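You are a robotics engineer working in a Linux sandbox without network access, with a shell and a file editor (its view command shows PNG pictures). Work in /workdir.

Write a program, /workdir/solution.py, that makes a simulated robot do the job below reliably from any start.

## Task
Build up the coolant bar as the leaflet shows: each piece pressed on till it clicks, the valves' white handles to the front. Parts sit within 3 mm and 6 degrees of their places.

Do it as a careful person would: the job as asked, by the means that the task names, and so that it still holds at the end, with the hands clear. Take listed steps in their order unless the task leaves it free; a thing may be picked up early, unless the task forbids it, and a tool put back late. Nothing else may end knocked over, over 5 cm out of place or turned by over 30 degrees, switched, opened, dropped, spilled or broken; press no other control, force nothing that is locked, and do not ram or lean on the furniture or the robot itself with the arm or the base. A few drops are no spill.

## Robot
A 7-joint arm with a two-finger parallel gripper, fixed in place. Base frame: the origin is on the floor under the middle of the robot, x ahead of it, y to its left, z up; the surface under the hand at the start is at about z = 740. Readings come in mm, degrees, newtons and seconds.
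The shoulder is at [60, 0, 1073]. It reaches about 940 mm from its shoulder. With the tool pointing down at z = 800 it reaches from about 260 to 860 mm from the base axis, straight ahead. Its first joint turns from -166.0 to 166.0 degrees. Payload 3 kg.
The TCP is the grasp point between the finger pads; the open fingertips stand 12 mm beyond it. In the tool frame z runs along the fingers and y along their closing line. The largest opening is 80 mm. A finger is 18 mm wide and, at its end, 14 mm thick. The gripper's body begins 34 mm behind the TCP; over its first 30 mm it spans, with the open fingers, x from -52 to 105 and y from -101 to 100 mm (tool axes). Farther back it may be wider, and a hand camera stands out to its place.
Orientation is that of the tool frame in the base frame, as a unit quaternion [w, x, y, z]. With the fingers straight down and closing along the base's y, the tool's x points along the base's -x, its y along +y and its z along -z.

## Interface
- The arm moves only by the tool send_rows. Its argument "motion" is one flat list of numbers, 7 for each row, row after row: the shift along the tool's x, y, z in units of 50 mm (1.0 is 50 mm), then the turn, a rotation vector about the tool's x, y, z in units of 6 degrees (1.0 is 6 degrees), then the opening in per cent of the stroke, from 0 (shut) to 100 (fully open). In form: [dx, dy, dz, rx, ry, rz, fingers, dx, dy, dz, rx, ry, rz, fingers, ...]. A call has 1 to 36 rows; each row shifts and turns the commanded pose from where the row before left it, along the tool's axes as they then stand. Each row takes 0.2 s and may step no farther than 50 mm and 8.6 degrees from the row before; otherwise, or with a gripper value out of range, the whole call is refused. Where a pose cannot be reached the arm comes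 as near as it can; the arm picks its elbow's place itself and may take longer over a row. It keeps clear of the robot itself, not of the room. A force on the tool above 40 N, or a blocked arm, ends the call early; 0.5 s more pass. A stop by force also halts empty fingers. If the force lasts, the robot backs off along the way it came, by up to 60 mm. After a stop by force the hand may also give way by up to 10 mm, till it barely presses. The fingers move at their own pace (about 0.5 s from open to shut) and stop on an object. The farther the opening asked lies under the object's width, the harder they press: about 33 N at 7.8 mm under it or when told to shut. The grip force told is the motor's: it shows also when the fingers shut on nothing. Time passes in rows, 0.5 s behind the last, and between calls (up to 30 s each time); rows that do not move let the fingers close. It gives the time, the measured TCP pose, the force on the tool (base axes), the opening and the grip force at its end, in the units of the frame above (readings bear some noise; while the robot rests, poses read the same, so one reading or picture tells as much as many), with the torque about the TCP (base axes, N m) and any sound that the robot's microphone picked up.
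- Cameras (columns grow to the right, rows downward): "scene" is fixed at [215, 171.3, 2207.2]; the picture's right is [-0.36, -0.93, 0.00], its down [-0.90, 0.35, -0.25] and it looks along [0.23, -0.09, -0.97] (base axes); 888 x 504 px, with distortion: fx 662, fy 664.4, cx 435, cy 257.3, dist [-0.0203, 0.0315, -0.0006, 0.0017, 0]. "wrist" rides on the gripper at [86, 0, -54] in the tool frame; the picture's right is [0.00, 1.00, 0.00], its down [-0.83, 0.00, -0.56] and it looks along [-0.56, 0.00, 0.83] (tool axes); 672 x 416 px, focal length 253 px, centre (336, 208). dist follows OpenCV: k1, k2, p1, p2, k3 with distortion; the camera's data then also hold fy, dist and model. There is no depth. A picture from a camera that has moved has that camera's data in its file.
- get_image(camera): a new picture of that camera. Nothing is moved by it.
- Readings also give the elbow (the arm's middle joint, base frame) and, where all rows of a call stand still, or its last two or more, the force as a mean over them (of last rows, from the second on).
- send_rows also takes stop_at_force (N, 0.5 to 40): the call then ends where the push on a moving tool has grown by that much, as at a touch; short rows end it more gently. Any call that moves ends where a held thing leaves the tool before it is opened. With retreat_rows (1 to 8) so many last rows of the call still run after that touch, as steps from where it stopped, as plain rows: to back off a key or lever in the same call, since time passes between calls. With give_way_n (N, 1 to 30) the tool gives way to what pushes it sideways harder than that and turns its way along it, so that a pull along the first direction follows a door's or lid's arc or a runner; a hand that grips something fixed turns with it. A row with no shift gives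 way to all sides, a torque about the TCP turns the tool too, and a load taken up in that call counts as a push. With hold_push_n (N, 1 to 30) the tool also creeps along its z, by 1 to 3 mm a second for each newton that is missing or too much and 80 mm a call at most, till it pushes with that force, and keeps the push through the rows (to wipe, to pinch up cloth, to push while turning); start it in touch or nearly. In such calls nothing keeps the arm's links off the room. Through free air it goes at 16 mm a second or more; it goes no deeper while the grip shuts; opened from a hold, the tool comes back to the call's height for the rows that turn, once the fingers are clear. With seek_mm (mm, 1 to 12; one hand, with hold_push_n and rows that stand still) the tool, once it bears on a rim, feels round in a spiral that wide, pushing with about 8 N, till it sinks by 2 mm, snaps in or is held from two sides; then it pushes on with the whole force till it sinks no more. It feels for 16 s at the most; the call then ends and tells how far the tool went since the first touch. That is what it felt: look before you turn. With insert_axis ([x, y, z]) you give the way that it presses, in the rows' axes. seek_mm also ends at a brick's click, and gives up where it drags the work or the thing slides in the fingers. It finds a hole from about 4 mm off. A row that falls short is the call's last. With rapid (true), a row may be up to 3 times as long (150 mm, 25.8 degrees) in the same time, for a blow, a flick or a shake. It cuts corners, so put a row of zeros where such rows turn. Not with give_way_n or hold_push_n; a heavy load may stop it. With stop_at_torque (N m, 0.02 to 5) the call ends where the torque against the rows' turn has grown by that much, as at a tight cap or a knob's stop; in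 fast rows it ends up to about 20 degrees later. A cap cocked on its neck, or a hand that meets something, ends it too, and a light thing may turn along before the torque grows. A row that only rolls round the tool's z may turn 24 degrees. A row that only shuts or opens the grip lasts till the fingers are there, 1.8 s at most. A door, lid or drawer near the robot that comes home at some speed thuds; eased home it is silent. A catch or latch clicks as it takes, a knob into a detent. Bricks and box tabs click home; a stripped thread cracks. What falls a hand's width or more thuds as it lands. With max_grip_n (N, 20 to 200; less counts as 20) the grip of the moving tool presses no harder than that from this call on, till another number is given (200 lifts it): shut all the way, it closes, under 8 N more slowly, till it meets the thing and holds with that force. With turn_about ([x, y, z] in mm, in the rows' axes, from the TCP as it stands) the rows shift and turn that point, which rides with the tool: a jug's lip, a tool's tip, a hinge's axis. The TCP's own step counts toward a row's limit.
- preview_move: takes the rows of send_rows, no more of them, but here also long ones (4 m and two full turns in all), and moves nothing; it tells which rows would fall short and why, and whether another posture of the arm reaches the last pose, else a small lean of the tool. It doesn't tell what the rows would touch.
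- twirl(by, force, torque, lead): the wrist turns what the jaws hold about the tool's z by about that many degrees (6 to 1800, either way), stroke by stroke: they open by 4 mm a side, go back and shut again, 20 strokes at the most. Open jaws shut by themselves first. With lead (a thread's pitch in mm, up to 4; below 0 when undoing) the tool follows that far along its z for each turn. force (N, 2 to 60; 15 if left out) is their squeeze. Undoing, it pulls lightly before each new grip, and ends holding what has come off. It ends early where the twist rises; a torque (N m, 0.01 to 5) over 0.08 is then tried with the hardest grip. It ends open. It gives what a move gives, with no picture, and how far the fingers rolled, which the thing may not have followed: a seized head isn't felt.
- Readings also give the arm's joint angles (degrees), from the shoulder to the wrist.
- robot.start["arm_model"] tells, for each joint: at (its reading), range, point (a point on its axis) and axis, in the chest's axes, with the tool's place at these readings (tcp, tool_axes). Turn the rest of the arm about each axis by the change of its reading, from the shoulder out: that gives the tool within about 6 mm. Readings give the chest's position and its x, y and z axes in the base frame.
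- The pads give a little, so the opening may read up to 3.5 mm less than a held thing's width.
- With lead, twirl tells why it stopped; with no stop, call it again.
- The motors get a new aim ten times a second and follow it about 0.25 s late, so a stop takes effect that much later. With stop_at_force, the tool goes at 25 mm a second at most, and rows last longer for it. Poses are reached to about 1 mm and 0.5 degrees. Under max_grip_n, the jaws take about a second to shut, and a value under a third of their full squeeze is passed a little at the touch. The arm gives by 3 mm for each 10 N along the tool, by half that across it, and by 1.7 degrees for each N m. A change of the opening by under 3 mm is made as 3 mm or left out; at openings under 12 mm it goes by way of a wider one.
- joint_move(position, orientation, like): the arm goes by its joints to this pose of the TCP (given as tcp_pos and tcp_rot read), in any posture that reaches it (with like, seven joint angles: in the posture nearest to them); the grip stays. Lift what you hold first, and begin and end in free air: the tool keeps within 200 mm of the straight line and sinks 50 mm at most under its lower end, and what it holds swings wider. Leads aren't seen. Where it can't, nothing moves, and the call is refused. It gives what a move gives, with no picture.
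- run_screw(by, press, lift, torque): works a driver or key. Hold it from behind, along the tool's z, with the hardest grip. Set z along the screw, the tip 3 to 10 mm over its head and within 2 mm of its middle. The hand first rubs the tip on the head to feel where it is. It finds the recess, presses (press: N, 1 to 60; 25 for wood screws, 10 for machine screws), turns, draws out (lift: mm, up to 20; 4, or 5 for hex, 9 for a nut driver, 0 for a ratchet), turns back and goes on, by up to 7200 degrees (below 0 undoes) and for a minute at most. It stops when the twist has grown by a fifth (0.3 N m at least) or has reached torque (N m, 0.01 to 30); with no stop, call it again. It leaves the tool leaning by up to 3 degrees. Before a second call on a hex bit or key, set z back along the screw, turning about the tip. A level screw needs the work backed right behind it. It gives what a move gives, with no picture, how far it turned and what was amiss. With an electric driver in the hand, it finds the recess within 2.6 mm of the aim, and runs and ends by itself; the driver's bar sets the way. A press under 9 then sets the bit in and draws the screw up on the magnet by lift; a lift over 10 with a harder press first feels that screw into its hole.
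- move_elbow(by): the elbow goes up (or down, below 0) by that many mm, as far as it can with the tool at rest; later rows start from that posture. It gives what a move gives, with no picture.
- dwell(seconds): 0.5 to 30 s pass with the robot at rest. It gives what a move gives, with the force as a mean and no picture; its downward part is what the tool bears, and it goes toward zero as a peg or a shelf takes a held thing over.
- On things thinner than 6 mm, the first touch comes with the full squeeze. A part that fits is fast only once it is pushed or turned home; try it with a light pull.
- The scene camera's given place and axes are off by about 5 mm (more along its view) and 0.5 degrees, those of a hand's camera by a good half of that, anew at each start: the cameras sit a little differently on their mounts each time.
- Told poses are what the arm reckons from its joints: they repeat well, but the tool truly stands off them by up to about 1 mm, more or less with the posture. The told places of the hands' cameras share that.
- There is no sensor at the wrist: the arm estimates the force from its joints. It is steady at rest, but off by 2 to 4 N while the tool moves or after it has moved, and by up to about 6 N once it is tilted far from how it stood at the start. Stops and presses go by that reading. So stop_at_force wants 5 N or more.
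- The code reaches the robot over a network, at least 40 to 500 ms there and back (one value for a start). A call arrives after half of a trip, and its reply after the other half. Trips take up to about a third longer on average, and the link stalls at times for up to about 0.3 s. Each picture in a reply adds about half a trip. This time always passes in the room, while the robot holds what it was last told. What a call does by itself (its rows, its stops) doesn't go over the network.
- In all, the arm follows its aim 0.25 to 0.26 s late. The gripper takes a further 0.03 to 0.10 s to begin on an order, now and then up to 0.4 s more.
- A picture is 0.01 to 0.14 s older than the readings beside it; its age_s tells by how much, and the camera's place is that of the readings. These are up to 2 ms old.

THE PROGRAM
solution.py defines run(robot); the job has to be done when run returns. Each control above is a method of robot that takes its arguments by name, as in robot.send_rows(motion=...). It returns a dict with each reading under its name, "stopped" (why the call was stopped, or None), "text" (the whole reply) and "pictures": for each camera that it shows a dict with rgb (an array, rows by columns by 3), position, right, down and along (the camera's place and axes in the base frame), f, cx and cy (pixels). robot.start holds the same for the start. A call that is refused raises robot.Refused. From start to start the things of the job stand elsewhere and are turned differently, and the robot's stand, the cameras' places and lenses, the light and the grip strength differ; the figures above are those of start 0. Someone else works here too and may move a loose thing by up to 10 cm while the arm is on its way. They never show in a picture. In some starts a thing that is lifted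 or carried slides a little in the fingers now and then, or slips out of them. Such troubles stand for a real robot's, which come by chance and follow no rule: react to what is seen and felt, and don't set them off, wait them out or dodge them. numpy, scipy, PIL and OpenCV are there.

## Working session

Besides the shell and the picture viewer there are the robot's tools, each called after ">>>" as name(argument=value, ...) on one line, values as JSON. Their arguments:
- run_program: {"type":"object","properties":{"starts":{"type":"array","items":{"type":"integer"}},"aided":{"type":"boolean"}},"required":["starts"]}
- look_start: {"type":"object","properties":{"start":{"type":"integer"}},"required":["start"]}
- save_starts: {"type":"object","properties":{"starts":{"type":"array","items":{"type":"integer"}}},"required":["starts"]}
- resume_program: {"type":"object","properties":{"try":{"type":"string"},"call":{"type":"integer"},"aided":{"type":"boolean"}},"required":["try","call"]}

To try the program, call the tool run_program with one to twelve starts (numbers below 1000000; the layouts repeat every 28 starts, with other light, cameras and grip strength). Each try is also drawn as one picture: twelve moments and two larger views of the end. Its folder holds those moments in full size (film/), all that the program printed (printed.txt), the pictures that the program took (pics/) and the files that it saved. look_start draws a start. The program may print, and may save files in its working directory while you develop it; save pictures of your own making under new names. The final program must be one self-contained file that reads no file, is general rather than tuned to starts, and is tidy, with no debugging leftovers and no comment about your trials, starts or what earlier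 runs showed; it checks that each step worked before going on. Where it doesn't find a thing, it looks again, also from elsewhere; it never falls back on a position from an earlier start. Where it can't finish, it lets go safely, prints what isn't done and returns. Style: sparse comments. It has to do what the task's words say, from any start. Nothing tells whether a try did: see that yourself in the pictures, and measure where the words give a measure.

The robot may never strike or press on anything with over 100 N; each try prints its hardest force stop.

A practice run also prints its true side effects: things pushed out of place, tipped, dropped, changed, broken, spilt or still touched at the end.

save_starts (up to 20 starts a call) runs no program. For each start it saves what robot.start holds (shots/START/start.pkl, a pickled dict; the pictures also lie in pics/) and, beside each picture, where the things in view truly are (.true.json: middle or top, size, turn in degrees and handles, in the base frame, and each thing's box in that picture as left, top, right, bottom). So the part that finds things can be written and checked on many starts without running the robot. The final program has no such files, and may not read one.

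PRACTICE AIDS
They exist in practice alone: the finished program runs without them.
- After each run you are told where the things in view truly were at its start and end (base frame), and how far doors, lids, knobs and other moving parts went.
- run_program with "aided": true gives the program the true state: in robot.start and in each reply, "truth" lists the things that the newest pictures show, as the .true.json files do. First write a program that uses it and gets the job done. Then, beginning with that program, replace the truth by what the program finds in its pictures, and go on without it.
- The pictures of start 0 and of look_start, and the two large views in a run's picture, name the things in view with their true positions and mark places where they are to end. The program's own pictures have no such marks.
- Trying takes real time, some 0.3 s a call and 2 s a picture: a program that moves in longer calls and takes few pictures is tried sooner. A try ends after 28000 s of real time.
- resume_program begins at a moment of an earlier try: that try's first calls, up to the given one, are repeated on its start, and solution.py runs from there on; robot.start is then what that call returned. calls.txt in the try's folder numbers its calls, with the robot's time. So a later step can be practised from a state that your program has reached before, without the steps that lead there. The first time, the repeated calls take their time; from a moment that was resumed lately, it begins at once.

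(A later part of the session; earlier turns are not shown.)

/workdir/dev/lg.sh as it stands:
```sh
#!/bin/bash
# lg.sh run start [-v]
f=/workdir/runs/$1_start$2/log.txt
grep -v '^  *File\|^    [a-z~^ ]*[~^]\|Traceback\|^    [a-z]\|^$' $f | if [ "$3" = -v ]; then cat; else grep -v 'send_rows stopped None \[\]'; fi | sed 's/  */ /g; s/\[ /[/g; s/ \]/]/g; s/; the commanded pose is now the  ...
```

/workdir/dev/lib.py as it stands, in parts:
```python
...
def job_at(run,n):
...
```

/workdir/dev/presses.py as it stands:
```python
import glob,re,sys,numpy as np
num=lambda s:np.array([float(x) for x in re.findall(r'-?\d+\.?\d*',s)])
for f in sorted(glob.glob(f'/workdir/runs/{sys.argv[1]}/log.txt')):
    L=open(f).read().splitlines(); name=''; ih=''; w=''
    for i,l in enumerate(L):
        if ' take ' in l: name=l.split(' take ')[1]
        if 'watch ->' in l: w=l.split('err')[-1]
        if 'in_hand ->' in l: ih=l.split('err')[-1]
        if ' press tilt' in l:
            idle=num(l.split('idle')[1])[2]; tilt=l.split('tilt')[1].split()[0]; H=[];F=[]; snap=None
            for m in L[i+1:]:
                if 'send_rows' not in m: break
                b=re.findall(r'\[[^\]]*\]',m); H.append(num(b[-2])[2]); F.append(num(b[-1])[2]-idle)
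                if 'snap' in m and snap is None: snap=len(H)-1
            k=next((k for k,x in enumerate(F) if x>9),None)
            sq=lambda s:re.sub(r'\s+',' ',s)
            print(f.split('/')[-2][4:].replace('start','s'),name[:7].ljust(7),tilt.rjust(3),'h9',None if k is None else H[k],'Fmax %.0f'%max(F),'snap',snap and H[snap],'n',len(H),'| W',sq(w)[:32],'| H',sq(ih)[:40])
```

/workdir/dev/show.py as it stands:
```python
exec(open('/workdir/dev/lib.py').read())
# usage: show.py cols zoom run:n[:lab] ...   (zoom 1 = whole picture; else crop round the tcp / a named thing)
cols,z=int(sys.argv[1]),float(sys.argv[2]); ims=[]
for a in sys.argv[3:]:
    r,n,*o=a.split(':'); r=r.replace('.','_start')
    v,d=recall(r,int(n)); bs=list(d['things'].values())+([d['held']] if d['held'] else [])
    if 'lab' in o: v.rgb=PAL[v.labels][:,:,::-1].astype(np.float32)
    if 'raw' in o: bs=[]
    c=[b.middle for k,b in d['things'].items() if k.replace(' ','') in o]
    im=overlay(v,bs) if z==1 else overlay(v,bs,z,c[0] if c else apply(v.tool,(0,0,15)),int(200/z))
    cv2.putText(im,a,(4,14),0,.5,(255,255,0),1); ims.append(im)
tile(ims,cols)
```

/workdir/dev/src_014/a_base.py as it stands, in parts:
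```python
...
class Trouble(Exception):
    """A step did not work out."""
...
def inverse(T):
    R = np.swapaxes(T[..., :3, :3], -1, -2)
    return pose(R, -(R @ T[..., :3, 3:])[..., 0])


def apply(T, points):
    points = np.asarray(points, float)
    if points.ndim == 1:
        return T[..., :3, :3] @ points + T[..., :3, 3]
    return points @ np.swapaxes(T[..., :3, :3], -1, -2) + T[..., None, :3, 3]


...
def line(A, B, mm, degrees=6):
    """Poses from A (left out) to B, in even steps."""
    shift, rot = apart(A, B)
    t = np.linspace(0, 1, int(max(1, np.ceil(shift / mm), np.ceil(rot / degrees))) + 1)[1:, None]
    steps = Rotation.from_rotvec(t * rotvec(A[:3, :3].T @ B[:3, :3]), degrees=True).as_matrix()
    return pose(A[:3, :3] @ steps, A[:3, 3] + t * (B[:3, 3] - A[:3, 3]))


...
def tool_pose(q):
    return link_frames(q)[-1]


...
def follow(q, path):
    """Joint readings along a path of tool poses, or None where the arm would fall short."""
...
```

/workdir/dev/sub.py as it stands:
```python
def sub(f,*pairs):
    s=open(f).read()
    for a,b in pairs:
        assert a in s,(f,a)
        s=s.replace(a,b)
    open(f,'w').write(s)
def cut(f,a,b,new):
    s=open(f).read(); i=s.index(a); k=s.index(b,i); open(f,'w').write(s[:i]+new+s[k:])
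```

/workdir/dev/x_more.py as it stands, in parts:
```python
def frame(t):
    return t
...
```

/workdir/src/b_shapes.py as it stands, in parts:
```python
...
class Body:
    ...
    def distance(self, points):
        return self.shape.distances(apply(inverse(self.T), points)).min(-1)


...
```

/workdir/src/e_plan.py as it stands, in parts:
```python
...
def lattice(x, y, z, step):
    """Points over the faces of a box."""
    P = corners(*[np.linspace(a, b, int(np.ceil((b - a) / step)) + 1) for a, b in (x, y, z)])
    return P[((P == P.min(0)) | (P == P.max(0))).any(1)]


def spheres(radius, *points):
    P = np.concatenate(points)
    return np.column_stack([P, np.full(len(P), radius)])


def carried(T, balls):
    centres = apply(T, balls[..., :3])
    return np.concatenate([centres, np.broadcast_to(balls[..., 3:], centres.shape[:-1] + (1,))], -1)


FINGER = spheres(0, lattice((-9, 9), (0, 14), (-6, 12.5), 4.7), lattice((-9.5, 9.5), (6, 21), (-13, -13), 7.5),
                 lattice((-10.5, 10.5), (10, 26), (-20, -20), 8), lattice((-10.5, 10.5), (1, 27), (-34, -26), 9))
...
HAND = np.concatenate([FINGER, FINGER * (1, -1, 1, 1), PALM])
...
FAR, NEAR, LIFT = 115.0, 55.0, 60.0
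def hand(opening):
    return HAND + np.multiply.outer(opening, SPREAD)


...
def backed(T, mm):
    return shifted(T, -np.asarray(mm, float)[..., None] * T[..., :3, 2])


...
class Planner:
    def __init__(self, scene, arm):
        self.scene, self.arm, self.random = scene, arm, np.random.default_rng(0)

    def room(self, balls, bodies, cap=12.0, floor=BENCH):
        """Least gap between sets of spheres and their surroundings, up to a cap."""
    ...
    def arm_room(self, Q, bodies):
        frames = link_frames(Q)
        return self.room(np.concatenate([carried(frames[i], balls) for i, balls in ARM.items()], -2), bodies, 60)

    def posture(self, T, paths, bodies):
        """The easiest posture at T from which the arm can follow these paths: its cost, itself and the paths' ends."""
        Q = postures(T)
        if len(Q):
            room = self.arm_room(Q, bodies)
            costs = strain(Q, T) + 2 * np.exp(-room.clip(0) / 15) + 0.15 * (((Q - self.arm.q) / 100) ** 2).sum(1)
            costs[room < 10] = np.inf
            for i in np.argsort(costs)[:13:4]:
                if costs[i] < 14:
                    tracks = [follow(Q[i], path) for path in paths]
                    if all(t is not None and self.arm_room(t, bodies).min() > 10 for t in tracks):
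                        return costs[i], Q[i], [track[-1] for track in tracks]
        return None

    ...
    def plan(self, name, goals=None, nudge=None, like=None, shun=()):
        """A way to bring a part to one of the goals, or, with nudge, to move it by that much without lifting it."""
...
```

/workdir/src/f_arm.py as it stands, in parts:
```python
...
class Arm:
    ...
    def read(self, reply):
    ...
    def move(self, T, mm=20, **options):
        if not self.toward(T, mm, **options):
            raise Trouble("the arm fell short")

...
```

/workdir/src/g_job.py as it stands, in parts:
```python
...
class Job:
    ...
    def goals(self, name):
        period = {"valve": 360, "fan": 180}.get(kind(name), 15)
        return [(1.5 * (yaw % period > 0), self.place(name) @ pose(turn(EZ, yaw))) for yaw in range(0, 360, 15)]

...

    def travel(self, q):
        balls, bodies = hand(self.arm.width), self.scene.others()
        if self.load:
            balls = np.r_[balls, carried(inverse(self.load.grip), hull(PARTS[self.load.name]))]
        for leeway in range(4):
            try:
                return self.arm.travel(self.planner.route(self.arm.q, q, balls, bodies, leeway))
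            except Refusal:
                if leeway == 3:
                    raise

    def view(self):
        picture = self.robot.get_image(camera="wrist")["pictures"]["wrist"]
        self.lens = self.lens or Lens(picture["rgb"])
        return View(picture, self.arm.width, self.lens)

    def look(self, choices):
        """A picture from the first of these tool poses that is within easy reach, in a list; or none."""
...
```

>>> run_program(starts=[2,13,14,15,16,17,4,6], aided=true)

```text
start 2: the program ran to its end; ended at 1278 s after 801 calls; force stops 0; side effects: none; picture: runs/019_start2/film.png
truly, at the start (base frame, mm): blanking cap middle [129.0, 658.0, 752.0], turned 90.0 degrees; red valve middle [276.0, 837.0, 781.0], turned -66.0 degrees; green valve middle [199.0, 705.0, 755.0], turned -163.0 degrees; yellow valve middle [308.0, 766.0, 781.0], turned -54.0 degrees; long jointed pipe middle [643.0, 294.0, 823.0], turned -41.0 degrees; short jointed pipe middle [587.0, 407.0, 753.0], turned 30.0 degrees; medium jointed pipe middle [509.0, 334.0, 753.0], turned -67.0 degrees; jet nozzle middle [802.0, 206.0, 749.0], turned 26.0 degrees; fan nozzle middle [769.0, 335.0, 750.0], turned 70.0 degrees; rose nozzle middle [513.0, 217.0, 755.0], turned 135.0 degrees
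truly, at the end (base frame, mm): blanking cap middle [398.0, 514.0, 803.0], turned 18.0 degrees; red valve middle [346.0, 555.0, 819.0], turned -44.0 degrees; green valve middle [438.0, 463.0, 819.0], turned -42.0 degrees; yellow valve middle [484.0, 417.0, 819.0], turned -47.0 degrees; long jointed pipe middle [351.0, 560.0, 906.0], turned 51.0 degrees; short jointed pipe middle [443.0, 469.0, 863.0], turned -89.0 degrees; medium jointed pipe middle [490.0, 422.0, 885.0], turned 31.0 degrees; jet nozzle middle [350.0, 560.0, 990.0], turned -160.0 degrees; fan nozzle middle [444.0, 469.0, 901.0], turned 133.0 degrees; rose nozzle middle [490.0, 422.0, 940.0], turned -31.0 degrees; pipe board middle [617.0, 264.0, 751.0], turned -41.0 degrees; leaflet middle [651.0, 607.0, 873.0], turned -42.0 degrees
Trying again: a move was refused: it found no way there; nothing moved.
The coolant bar is built.
t 1277.5 mounted 10

start 13: the program ran to its end; ended at 1118 s after 834 calls; force stops 0; side effects: none; picture: runs/019_start13/film.png
truly, at the start (base frame, mm): blanking cap middle [661.0, 329.0, 752.0], turned -112.0 degrees; red valve middle [701.0, 499.0, 765.0], turned -130.0 degrees; green valve middle [483.0, 499.0, 750.0], turned 114.0 degrees; yellow valve middle [689.0, 440.0, 781.0], turned -89.0 degrees; long jointed pipe middle [739.0, -79.0, 823.0], turned -85.0 degrees; short jointed pipe middle [500.0, -55.0, 753.0], turned -99.0 degrees; medium jointed pipe middle [818.0, -169.0, 753.0], turned 36.0 degrees; jet nozzle middle [578.0, -191.0, 749.0], turned -100.0 degrees; fan nozzle middle [525.0, 228.0, 750.0], turned 97.0 degrees; rose nozzle middle [601.0, -17.0, 759.0], turned -4.0 degrees
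truly, at the end (base frame, mm): blanking cap middle [595.0, 282.0, 803.0], turned -138.0 degrees; red valve middle [587.0, 347.0, 819.0], turned -90.0 degrees; green valve middle [587.0, 217.0, 820.0], turned -89.0 degrees; yellow valve middle [587.0, 153.0, 819.0], turned -92.0 degrees; long jointed pipe middle [596.0, 347.0, 906.0], turned 82.0 degrees; short jointed pipe middle [596.0, 218.0, 864.0], turned -75.0 degrees; medium jointed pipe middle [595.0, 153.0, 885.0], turned -116.0 degrees; jet nozzle middle [597.0, 347.0, 989.0], turned 60.0 degrees; fan nozzle middle [597.0, 218.0, 902.0], turned 90.0 degrees; rose nozzle middle [595.0, 153.0, 940.0], turned -176.0 degrees
The coolant bar is built.
t 1117.6 mounted 10

start 14: the program ran to its end; ended at 1427 s after 848 calls; force stops 0; side effects: none; picture: runs/019_start14/film.png
truly, at the start (base frame, mm): blanking cap middle [401.0, 570.0, 764.0], turned -16.0 degrees; red valve middle [328.0, 663.0, 781.0], turned -17.0 degrees; green valve middle [375.0, 514.0, 754.0], turned -31.0 degrees; yellow valve middle [403.0, 641.0, 781.0], turned -5.0 degrees; long jointed pipe middle [800.0, 229.0, 823.0], turned -19.0 degrees; short jointed pipe middle [751.0, 417.0, 753.0], turned -63.0 degrees; medium jointed pipe middle [625.0, 226.0, 753.0], turned -12.0 degrees; jet nozzle middle [622.0, 469.0, 749.0], turned 114.0 degrees; fan nozzle middle [665.0, 227.0, 752.0], turned 19.0 degrees; rose nozzle middle [545.0, 299.0, 759.0], turned 8.0 degrees
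truly, at the end (base frame, mm): blanking cap middle [539.0, 444.0, 803.0], turned 164.0 degrees; red valve middle [488.0, 484.0, 819.0], turned -44.0 degrees; green valve middle [579.0, 392.0, 819.0], turned -45.0 degrees; yellow valve middle [625.0, 346.0, 819.0], turned -47.0 degrees; long jointed pipe middle [493.0, 490.0, 906.0], turned 119.0 degrees; short jointed pipe middle [585.0, 398.0, 863.0], turned 170.0 degrees; medium jointed pipe middle [631.0, 352.0, 885.0], turned -86.0 degrees; jet nozzle middle [493.0, 490.0, 990.0], turned -75.0 degrees; fan nozzle middle [585.0, 398.0, 902.0], turned 135.0 degrees; rose nozzle middle [631.0, 352.0, 940.0], turned 102.0 degrees
Trying again: something has been moved.
The coolant bar is built.
t 1426.1 mounted 10

start 15: the program ran to its end; ended at 1685 s after 1069 calls; force stops 0; side effects: none; picture: runs/019_start15/film.png
truly, at the start (base frame, mm): blanking cap middle [642.0, 29.0, 752.0], turned 71.0 degrees; red valve middle [681.0, 226.0, 781.0], turned -64.0 degrees; green valve middle [462.0, 116.0, 750.0], turned -179.0 degrees; yellow valve middle [701.0, 163.0, 765.0], turned -169.0 degrees; long jointed pipe middle [653.0, -426.0, 823.0], turned -91.0 degrees; short jointed pipe middle [566.0, -328.0, 765.0], turned -138.0 degrees; medium jointed pipe middle [652.0, -261.0, 753.0], turned 136.0 degrees; jet nozzle middle [534.0, -267.0, 749.0], turned 11.0 degrees; fan nozzle middle [493.0, -467.0, 750.0], turned -9.0 degrees; rose nozzle middle [730.0, -495.0, 759.0], turned 144.0 degrees; valve board middle [668.0, 178.0, 751.0], turned -64.0 degrees
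truly, at the end (base frame, mm): blanking cap middle [595.0, -117.0, 803.0], turned -9.0 degrees; red valve middle [587.0, -52.0, 819.0], turned -91.0 degrees; green valve middle [587.0, -182.0, 820.0], turned -88.0 degrees; yellow valve middle [587.0, -247.0, 819.0], turned -92.0 degrees; long jointed pipe middle [595.0, -52.0, 906.0], turned -139.0 degrees; short jointed pipe middle [595.0, -182.0, 864.0], turned -129.0 degrees; medium jointed pipe middle [595.0, -248.0, 885.0], turned 97.0 degrees; jet nozzle middle [595.0, -52.0, 990.0], turned -38.0 degrees; fan nozzle middle [595.0, -182.0, 902.0], turned 90.0 degrees; rose nozzle middle [595.0, -247.0, 941.0], turned -100.0 degrees; pipe board middle [613.0, -426.0, 751.0], turned -91.0 degrees; leaflet middle [872.0, -234.0, 873.0], turned -95.0 degrees
Trying again: a move was stopped: stopped in row 6: the held thing left the tool; the commanded pose is now the measured one.
Trying again: a move was stopped: stopped in row 6: the held thing left the tool; the commanded pose is now the measured one.
The coolant bar is built.
t 1684.9 mounted 10

start 16: the program ran to its end; ended at 1241 s after 880 calls; force stops 0; side effects: none; picture: runs/019_start16/film.png
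truly, at the start (base frame, mm): blanking cap middle [228.0, 530.0, 752.0], turned 104.0 degrees; red valve middle [242.0, 721.0, 781.0], turned -11.0 degrees; green valve middle [301.0, 628.0, 781.0], turned -23.0 degrees; yellow valve middle [318.0, 706.0, 781.0], turned 1.0 degrees; long jointed pipe middle [731.0, 190.0, 823.0], turned -45.0 degrees; short jointed pipe middle [698.0, 107.0, 765.0], turned -155.0 degrees; medium jointed pipe middle [491.0, 357.0, 753.0], turned 119.0 degrees; jet nozzle middle [574.0, 280.0, 749.0], turned -96.0 degrees; fan nozzle middle [596.0, 502.0, 750.0], turned -143.0 degrees; rose nozzle middle [639.0, 314.0, 759.0], turned -89.0 degrees
truly, at the end (base frame, mm): blanking cap middle [468.0, 444.0, 803.0], turned -64.0 degrees; red valve middle [417.0, 484.0, 819.0], turned -47.0 degrees; green valve middle [509.0, 392.0, 820.0], turned -44.0 degrees; yellow valve middle [555.0, 346.0, 819.0], turned -47.0 degrees; long jointed pipe middle [422.0, 490.0, 906.0], turned 63.0 degrees; short jointed pipe middle [515.0, 398.0, 864.0], turned -49.0 degrees; medium jointed pipe middle [560.0, 351.0, 885.0], turned -41.0 degrees; jet nozzle middle [421.0, 490.0, 989.0], turned 164.0 degrees; fan nozzle middle [515.0, 398.0, 903.0], turned 135.0 degrees; rose nozzle middle [560.0, 351.0, 940.0], turned 17.0 degrees
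Trying again: the fingers met something on their way to the jet.
Trying again: the fingers met something on their way to the jet.
The coolant bar is built.
t 1241.1 mounted 10

start 17: the program ran to its end; ended at 934 s after 673 calls; force stops 0; side effects: none; picture: runs/019_start17/film.png
truly, at the start (base frame, mm): blanking cap middle [404.0, 452.0, 752.0], turned -149.0 degrees; red valve middle [305.0, 720.0, 781.0], turned -58.0 degrees; green valve middle [278.0, 614.0, 781.0], turned -70.0 degrees; yellow valve middle [347.0, 654.0, 781.0], turned -46.0 degrees; long jointed pipe middle [749.0, 280.0, 823.0], turned -32.0 degrees; short jointed pipe middle [636.0, 118.0, 753.0], turned 126.0 degrees; medium jointed pipe middle [861.0, 191.0, 757.0], turned 12.0 degrees; jet nozzle middle [569.0, 498.0, 749.0], turned 116.0 degrees; fan nozzle middle [499.0, 297.0, 750.0], turned 115.0 degrees; rose nozzle middle [576.0, 211.0, 759.0], turned 8.0 degrees
truly, at the end (base frame, mm): blanking cap middle [468.0, 444.0, 803.0], turned -126.0 degrees; red valve middle [417.0, 484.0, 819.0], turned -46.0 degrees; green valve middle [509.0, 392.0, 819.0], turned -43.0 degrees; yellow valve middle [555.0, 346.0, 819.0], turned -48.0 degrees; long jointed pipe middle [423.0, 489.0, 906.0], turned 78.0 degrees; short jointed pipe middle [514.0, 397.0, 863.0], turned -59.0 degrees; medium jointed pipe middle [561.0, 352.0, 885.0], turned -133.0 degrees; fan nozzle middle [514.0, 397.0, 902.0], turned 134.0 degrees; rose nozzle middle [561.0, 352.0, 941.0], turned 114.0 degrees
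Trying again: a move was refused: it found no way there; nothing moved.
The coolant bar is built.
t 933.5 mounted 10

start 4: the program ran to its end; ended at 1477 s after 823 calls; force stops 0; side effects: none; picture: runs/019_start4/film.png
truly, at the start (base frame, mm): blanking cap middle [303.0, 841.0, 752.0], turned 125.0 degrees; red valve middle [357.0, 728.0, 781.0], turned -41.0 degrees; green valve middle [214.0, 596.0, 750.0], turned -161.0 degrees; yellow valve middle [416.0, 677.0, 781.0], turned -29.0 degrees; long jointed pipe middle [798.0, 282.0, 823.0], turned -54.0 degrees; short jointed pipe middle [726.0, 442.0, 753.0], turned -31.0 degrees; medium jointed pipe middle [507.0, 363.0, 753.0], turned 113.0 degrees; jet nozzle middle [656.0, 177.0, 749.0], turned 67.0 degrees; fan nozzle middle [491.0, 428.0, 750.0], turned -124.0 degrees; rose nozzle middle [626.0, 396.0, 759.0], turned -13.0 degrees; pipe board middle [765.0, 259.0, 751.0], turned -54.0 degrees
truly, at the end (base frame, mm): blanking cap middle [468.0, 514.0, 803.0], turned 90.0 degrees; red valve middle [417.0, 555.0, 819.0], turned -44.0 degrees; green valve middle [509.0, 463.0, 819.0], turned -44.0 degrees; yellow valve middle [555.0, 417.0, 819.0], turned -44.0 degrees; long jointed pipe middle [423.0, 560.0, 906.0], turned -93.0 degrees; short jointed pipe middle [515.0, 468.0, 863.0], turned -68.0 degrees; medium jointed pipe middle [561.0, 422.0, 885.0], turned -74.0 degrees; jet nozzle middle [423.0, 560.0, 989.0], turned -12.0 degrees; fan nozzle middle [515.0, 468.0, 902.0], turned 136.0 degrees; rose nozzle middle [561.0, 421.0, 941.0], turned 170.0 degrees
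Trying again: a move was refused: it found no way there; nothing moved.
The coolant bar is built.
t 1476.1 mounted 10

start 6: the program ran to its end; ended at 1372 s after 922 calls; force stops 0; side effects: none; picture: runs/019_start6/film.png
truly, at the start (base frame, mm): blanking cap middle [607.0, -397.0, 752.0], turned 163.0 degrees; red valve middle [629.0, -306.0, 765.0], turned 103.0 degrees; green valve middle [474.0, -183.0, 750.0], turned 149.0 degrees; yellow valve middle [566.0, -355.0, 781.0], turned -137.0 degrees; long jointed pipe middle [170.0, -634.0, 823.0], turned -133.0 degrees; short jointed pipe middle [50.0, -552.0, 753.0], turned 149.0 degrees; medium jointed pipe middle [329.0, -361.0, 753.0], turned 114.0 degrees; jet nozzle middle [224.0, -522.0, 749.0], turned 132.0 degrees; fan nozzle middle [397.0, -518.0, 750.0], turned -88.0 degrees; rose nozzle middle [279.0, -586.0, 759.0], turned -124.0 degrees; pipe board middle [141.0, -606.0, 751.0], turned -133.0 degrees
truly, at the end (base frame, mm): blanking cap middle [408.0, -433.0, 803.0], turned -179.0 degrees; red valve middle [448.0, -382.0, 819.0], turned -134.0 degrees; green valve middle [356.0, -473.0, 819.0], turned -136.0 degrees; yellow valve middle [311.0, -519.0, 819.0], turned -136.0 degrees; long jointed pipe middle [454.0, -387.0, 906.0], turned 63.0 degrees; short jointed pipe middle [361.0, -479.0, 864.0], turned -34.0 degrees; medium jointed pipe middle [316.0, -525.0, 885.0], turned 82.0 degrees; jet nozzle middle [454.0, -387.0, 990.0], turned -150.0 degrees; fan nozzle middle [361.0, -479.0, 902.0], turned 45.0 degrees; rose nozzle middle [317.0, -525.0, 940.0], turned -167.0 degrees; pipe board middle [141.0, -606.0, 751.0], turned -133.0 degrees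; valve board middle [583.0, -307.0, 751.0], turned -149.0 degrees
Trying again: something has been moved.
The coolant bar is built.
t 1372.1 mounted 10
```

```bash
cd /workdir; grep -c REFUSED runs/019_start*/log.txt | tr '\n' ' ' | sed 's/runs\/019_//g; s/\/log.txt//g'; echo; for s in 2 17 4; do dev/lg.sh 019 $s | grep -B2 -A1 -m4 REFUSED | sed 's/it found no way there; nothing moved//' | cut -c1-200 | tail -8; echo; done; dev/lg.sh 019 16 | grep -B4 'take TROUBLE\|trim TROUBLE' | sed 's/the force on the tool changed.*has come//' | cut -c1-260
```

```text
start13:0 start14:0 start15:0 start16:0 start17:4 start2:4 start4:4 start6:0 
 786 c496 trim red valve
 786 c496 plan -> red valve c5.5(2.1,2.1) lean-60 z31 w22/33 tilt60 6s
 800 c500 joint_move REFUSED  [142.2 41.8 -60.9 141.2 25.1 -3.7 59.8] [151.4 64.6 -62. 142.5 34.3 -12.7 54.1] [256.4 520.5 885.8] [257.3 514.2 879.1]
 800 c500 joint_move REFUSED  [142.2 41.8 -60.9 141.2 25.1 -3.7 59.8] [157.1 40.1 -75.5 147.1 32.2 -13.4 57.9] [256.4 520.5 885.8] [256.9 518.3 988.7]
 800 c500 joint_move REFUSED  [142.2 41.8 -60.9 141.2 25.1 -3.7 59.8] [159.3 40.1 -75.6 145.7 25.7 3.5 59.3] [256.4 520.5 885.8] [230. 505.9 936.4]
 802 c501 joint_move REFUSED  [136.8 31. -63.2 143.9 26.5 -4.6 58.9] [151.4 64.6 -62. 142.5 34.3 -12.7 54.1] [307.2 492.4 918.] [257.3 514.2 879.1]
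 802 c501 trim TROUBLE a move was refused: 

 592 c421 fit_stack -> v71 n1 sh[92 90] shift[0.2 0.3 -0.] red top[-0.2 0.] lean[-0.3 0.] yaw-1 r0.0 m0.4 err [-0.5 0. -1.1] tilt 0.3/0 yaw -1 | lon top[-0.2 0.5] lean[-0. 0.2] r0.0 m0.4 err [-0.7 -0.
 597 c424 true_up 5
 606 c430 joint_move REFUSED  [-40.6 -46.5 88. 127.3 59.2 55.1 -29.4] [-35.1 -57.4 88.9 124.8 53.1 54.6 25.] [386.7 451.7 1001.8] [349. 485.5 1001.4]
 606 c430 joint_move REFUSED  [-40.6 -46.5 88. 127.3 59.2 55.1 -29.4] [-30.2 -48.1 74. 125.3 54.8 57.9 -11.3] [386.7 451.7 1001.8] [374.4 463.6 1107.2]
 608 c431 joint_move REFUSED  [-35.1 -43.1 79.6 126.8 51.9 58.5 -26.4] [-35.1 -57.4 88.9 124.8 53.1 54.6 25.] [384.7 440.9 1054.3] [349. 485.5 1001.4]
 609 c432 joint_move REFUSED  [-28.6 -40.8 72.4 128.5 46.9 59.7 -24.6] [-35.1 -57.4 88.9 124.8 53.1 54.6 25.] [377.6 424. 1082.3] [349. 485.5 1001.4]
 609 c432 true_up TROUBLE a move was refused: 

 800 c427 close_on -> w 24.5 F [0.4 0. 0.8]
 802 c428 mount 
 806 c429 joint_move REFUSED  [32.5 48.1 -5.7 66.2 8.6 59.7 56.3] [65.9 46.9 -31.1 88.5 -44.7 52.3 -14.8] [743.1 385.5 945.] [679.8 385.4 916.6]
 806 c429 joint_move REFUSED  [32.5 48.1 -5.7 66.2 8.6 59.7 56.3] [65.2 47. -30.8 87.4 -44.5 51.6 -15.1] [743.1 385.5 945.] [685.8 390.7 922.5]
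 809 c430 joint_move REFUSED  [27. 46.1 -6.2 56.6 8.7 71.7 52.] [71.6 46.1 -38.6 86.4 -43.8 58. -19.] [776.3 324.7 1034.2] [688. 380.4 983.9]
 809 c430 joint_move REFUSED  [27. 46.1 -6.2 56.6 8.7 71.7 52.] [63.8 45.8 -31.6 84.1 -43.7 61.3 -17.6] [776.3 324.7 1034.2] [700.4 355.3 965.3]
 809 c430 mount TROUBLE a move was refused: 

 980 c705 take jet
 996 c713 watch -> v119 err [-0.6 0.6 -0.1] tilt 105.0/105
 996 c713 plan -> jet c4.8(0.7,1.9) lean-60 z10 w25/31 tilt45 2s
 1005 c718 send_rows stopped stopped in row 5: the force on the tool changed by as much as was asked; the commanded pose now lies on the row's line, as far along as the tool got [] [564.6 285.3 761.2] [2.3, -2.7, 2.4] 31.2
 1005 c718 take TROUBLE the fingers met something on their way to the jet
--
 1050 c750 take jet
 1064 c756 watch -> v127 err [-0.2 0.3 -0.1] tilt 105.0/105
 1064 c756 plan -> jet c7.8(1.3,2.4) lean-90 z7 w25/31 tilt15 3s
 1073 c761 send_rows stopped stopped in row 5: the force on the tool changed by as much as was asked; the commanded pose now lies on the row's line, as far along as the tool got [] [562.1 286.8 762.6] [2.0, -1.1, -1.3] 31.2
 1073 c761 take TROUBLE the fingers met something on their way to the jet
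```

```bash
cd /workdir && python3 dev/show.py 3 2 019.16:119:jet 019.16:127:jet 019.16:135:jet; dev/lg.sh 019 16 | sed -n '/1073 c761 take TROUBLE/,/mount/p' | grep 'plan\|close_on\|watch' | cut -c1-100; python3 - <<'E'
exec(open('/workdir/dev/lib.py').read())
for n in (119,127):
    j,v,d=job_at('019_start16',n); p=j.planner.plan('jet',j.goals('jet'),like=backed(v.tool,-NEAR)); H=carried(p.start.T,hand(p.opening)); 
    print(p.start.T[:3,3],p.opening,'floor',(H[:,2]-H[:,3]).min()-740,{k:round(float((b.distance(H[:,:3])-H[:,3]).min()),1) for k,b in j.things.items() if (b.distance(H[:,:3])-H[:,3]).min()<10}, d['truth']['jet nozzle']['centre'])
    for k,b in j.things.items():
        dd=b.distance(H[:,:3])-H[:,3]
        if dd.min()<6 and k!='jet': print(k,hand(p.opening)[dd.argmin()],apply(inverse(b.T),H[dd.argmin(),:3]))
E
```

```text
 1114 c790 plan -> jet c9.0(0.6,0.9) lean90 z11 w25/36 tilt16 4s
 1132 c797 watch -> v135 err [-0.8 0.7 -0.1] tilt 105.0/105
 1132 c797 plan -> jet c7.2(0.5,1.0) lean90 z10 w25/36 tilt17 2s
 1141 c803 close_on -> w 25.0 F [-1.3 0.6 2.2]
[562.7 286.9 757.5] 30.9 floor 2.2414907834845508 {'bar': 1.5, 'pipe board': 3.3, 'jet': 2.5} [574.0, 280.0, 749.0]
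bar [ 9.  29.4 12.5  0. ] [122.4 -20.5  16.9]
pipe board [-51.  -15.  -68.5   4. ] [101.3   2.6  19.1]
[561.  287.7 758.9] 30.9 floor 3.652868411945633 {'bar': 1.5, 'jet': 2.5} [574.0, 280.0, 749.0]
bar [ 9.  29.4 12.5  0. ] [122.3 -20.5  12.2]
```

View /workdir/v/m.png

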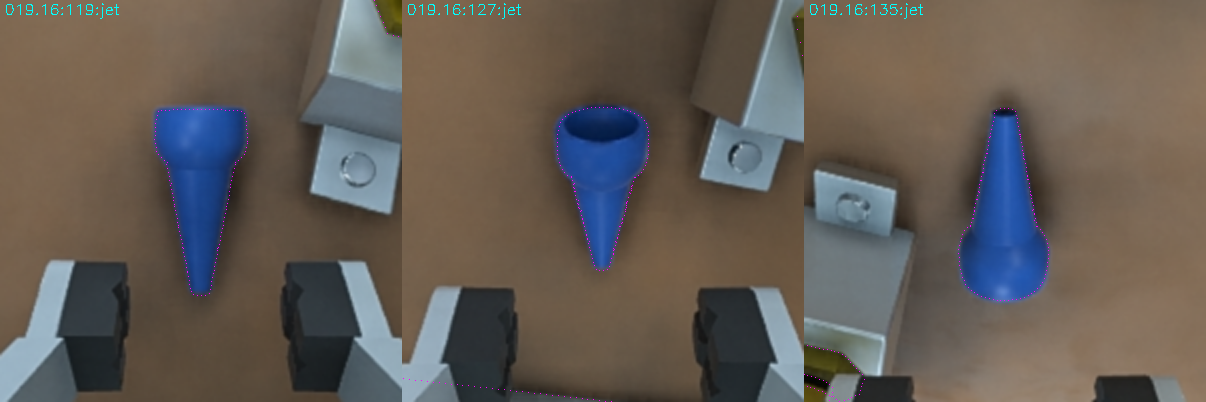

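```bash
cd /workdir && python3 - <<'E'
exec(open('dev/sub.py').read())
cut('src/e_plan.py','FINGER = spheres','PALM = ','''def girth(z):
    """Points round a finger's shank, at some height in the tool's frame."""
    half, inner, outer = (np.interp(z, (-26, -24, -4), ends) for ends in ((10.5, 10.5, 9), (1, 12, 4), (27, 27, 17)))
    P = lattice((-half, half), (inner, outer), (z, z), 4.5 if z > -25 else 7)
    return P[(np.abs(P[:, 0]) == half) | (P[:, 1] == outer) | (z < -25)]


FINGER = spheres(0, lattice((-9, 9), (0, 14), (-6, 12.5), 4.7), *map(girth, (-4, -8, -12, -16, -20, -24, -27, -34)))
''')
sub('src/e_plan.py',('''        self.scene, self.arm, self.random = scene, arm, np.random.default_rng(0)
''','''        self.scene, self.arm, self.random, self.refused = scene, arm, np.random.default_rng(0), []
'''),('''            costs[room < 10] = np.inf
''','''            costs += sum(3.0 * (np.abs(Q - q).max(1) < 20) for q in self.refused)
            costs[room < 10] = np.inf
'''))
sub('src/g_job.py',('''    def travel(self, q):
        balls''','''    def travel(self, q):
        """Goes to a posture by its joints; where the robot refuses that, by a higher way or in a straight line."""
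        balls'''),('''            except Refusal:
                if leeway == 3:
                    raise
''','''            except Refusal:
                pass
        self.planner.refused.append(q)
        path = line(self.arm.T, tool_pose(q), 8, 4)
        track = follow(self.arm.q, path)
        if track is None or min(self.planner.room(carried(path, balls), bodies).min(),
                                self.planner.arm_room(track, bodies).min()) < 10:
            raise Trouble("the robot found no way to a pose")
        self.arm.move(path[-1])
'''))
E
python3 - <<'E'
exec(open('/workdir/dev/lib.py').read())
print(len(FINGER),len(HAND))
for n in (119,127):
    j,v,d=job_at('019_start16',n); T=backed(v.tool,-NEAR); H=carried(T,hand(31)); dd=j.things['bar'].distance(H[:,:3])-H[:,3]; print(dd.min(),hand(31)[dd.argmin()],apply(inverse(j.things['bar'].T),H[dd.argmin(),:3]))
    t0=time.time(); p=j.planner.plan('jet',j.goals('jet')); print(p and (p.cost,p.opening),time.time()-t0)
E
python3 dev/presses.py '019*' | tail -25 | cut -c1-150; for s in 2 13 14 15 16 17 4 6; do echo -n "$s: "; dev/lg.sh 019 $s | grep -E ' (trim|relocate|push) [a-z]' | grep -v TROUBLE | awk '{printf "%s:%s ", substr($3,1,4), $4}'; echo; done
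```

```text
201 601
1.1271056204126353 [ 9.  29.5 12.5  0. ] [122.5 -20.1  17.1]
(np.float64(6.957421379935475), 30.9) 3.116084337234497
4.5758034994350645 [ 9.  29.5 12.5  0. ] [127.6 -19.2  16.3]
(np.float64(7.132618188420463), 30.9) 3.627408266067505
s2 long pi   0 h9 0.7 Fmax 17 snap -0.5 n 11 | W  [-0.2 0.7 -0.6] tilt 0.0/0 | H  [-0.1 -0.2 -0.8] tilt 0.5/0
s2 fan      60 h9 4.6 Fmax 15 snap 0.0 n 10 | W  [ 0.2 0.7 -1. ] tilt 104.0/104 | H  [1.7 2.2 0. ] tilt 0.1/1 yaw 3
s2 rose     45 h9 3.3 Fmax 15 snap -1.0 n 11 | W  [-0.3 1.2 -0. ] tilt 82.0/82 | H  [-0.4 1.1 -1.2] tilt 0.4/0
s2 jet      97 h9 2.9 Fmax 15 snap -0.9 n 10 | W  [-0.4 0.6 -0.1] tilt 105.0/105 | H  [ 0.5 0.9 -0.9] tilt 0.3/1
s4 cap      30 h9 0.7 Fmax 10 snap -0.5 n 9 | W  [ 0.7 -0.7 -0.2] tilt 0.0/0 | H  [-0.3 -0.6 -0.3] tilt 0.3/1
s4 red val  17 h9 3.2 Fmax 17 snap -1.7 n 13 | W  [ 0.8 0.2 -0.7] tilt 0.0/0 yaw  | H  [ 1.9 0.2 -0.8] tilt 0.7/1 yaw -1
s4 green v  52 h9 4.8 Fmax 21 snap 0.1 n 11 | W  [ 0.7 -0.5 -0.5] tilt 93.0/93 | H  [ 1.2 0.3 -0.6] tilt 0.0/2 yaw -1
s4 yellow   10 h9 7.7 Fmax 20 snap -0.5 n 14 | W  [ 0.1 -0.2 -0.7] tilt 0.0/0 yaw | H  [-0. -0.3 -0.8] tilt 1.0/2 yaw -1
s4 short p  62 h9 0.2 Fmax 17 snap -1.1 n 10 | W  [ 1.1 -0.4 -0.3] tilt 90.0/90 | H  [ 0.2 -0.9 -0.4] tilt 1.3/0
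s4 medium   91 h9 -0.2 Fmax 14 snap -1.1 n 10 | W  [ 0.1 -0.9 -0.5] tilt 90.0/90 | H  [ 0.1 0.5 -1.5] tilt 0.4/0
s4 long pi   7 h9 1.0 Fmax 16 snap -0.1 n 12 | W  [-0.3 -0.4 -0.6] tilt 0.0/0 | H  [ 0.5 -0.1 -0.4] tilt 0.3/0
s4 fan      60 h9 4.8 Fmax 16 snap 0.6 n 10 | W  [ 0.9 -0.3 -0.9] tilt 104.0/104 | H  [1.6 1.4 1. ] tilt 0.3/1 yaw -2
s4 rose     52 h9 3.5 Fmax 17 snap -0.0 n 10 | W  [ 0.8 -0.1 -1. ] tilt 82.0/82 | H  [0.3 2.1 0.1] tilt 0.1/0
s4 jet      68 h9 3.1 Fmax 16 snap -1.3 n 11 | W  [-0.2 -0. -0.1] tilt 105.0/105 | H  [ 0.1 0.5 -0. ] tilt 0.3/1
s6 cap       0 h9 1.1 Fmax 10 snap 0.0 n 9 | W  [-0.3 0.7 -0.2] tilt 0.0/0 | H  [-0.5 1.1 0.3] tilt 0.5/0
s6 red val  91 h9 2.5 Fmax 20 snap -1.6 n 11 | W  [ 0.9 0.1 -0.8] tilt 94.3/94 | H  [-0.7 0.2 0. ] tilt 0.2/1 yaw 2
s6 green v  62 h9 3.9 Fmax 19 snap -1.0 n 11 | W  [-0.1 0.1 -0.5] tilt 93.0/93 | H  [-0.8 -1.1 -0.8] tilt 1.0/1 yaw -1
s6 yellow    1 h9 5.0 Fmax 18 snap 0.1 n 10 | W  [-0.1 -0. -0.7] tilt 0.0/0 yaw  | H  [-0.7 0.4 -0.3] tilt 0.8/0 yaw 0
s6 short p  53 h9 1.1 Fmax 14 snap 0.0 n 9 | W  [-0.5 0.3 -0.4] tilt 90.0/90 | H  [0.7 1.4 0.5] tilt 0.2/2
s6 medium   61 h9 1.3 Fmax 13 snap 0.1 n 9 | W  [ 0.6 0.3 -0.3] tilt 90.0/90 | H  [ 1.2 0.3 -0.5] tilt 0.1/1
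s6 long pi   0 h9 0.8 Fmax 14 snap -0.6 n 11 | W  [-0.2 0.7 -0.6] tilt 0.0/0 | H  [-0.4 0.9 -0.5] tilt 0.3/0
s6 fan      97 h9 2.1 Fmax 17 snap -1.9 n 10 | W  [ 0. 0.3 -0.9] tilt 104.0/104 | H  [ 0.4 0.1 -1.3] tilt 0.2/1 yaw -1
s6 rose      7 h9 4.1 Fmax 16 snap -0.9 n 12 | W  [-0.7 0.4 -0.1] tilt 0.0/0 | H  [-0.1 0.3 -0.6] tilt 0.4/0
s6 jet      67 h9 13.4 Fmax 13 snap None n 3 | W  [-0.6 -0.1 -0.1] tilt 105.0/104 | H  [1.2 0.3 0.4] tilt 0.4/0
s6 jet      67 h9 4.6 Fmax 13 snap 0.9 n 9 | W  [-0.6 -0.1 -0.1] tilt 105.0/104 | H  [1.2 0.3 0.4] tilt 0.4/0
2: relo:fan trim:green trim:medium trim:red trim:red trim:long 
13: trim:red trim:green trim:medium trim:green trim:fan trim:fan trim:fan 
14: relo:jet trim:green relo:short relo:short push:short trim:fan trim:fan trim:fan trim:fan 
15: relo:jet trim:green trim:yellow relo:fan trim:fan trim:green trim:green trim:fan trim:fan trim:fan trim:green trim:green trim:fan 
16: relo:medium trim:medium trim:green trim:fan trim:fan trim:fan trim:fan 
17: relo:jet 
4: relo:fan relo:fan push:fan relo:fan relo:rose relo:rose push:rose relo:rose trim:yellow 
6: relo:fan relo:fan push:fan trim:red trim:green trim:red trim:fan trim:fan trim:fan trim:long trim:jet 
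```

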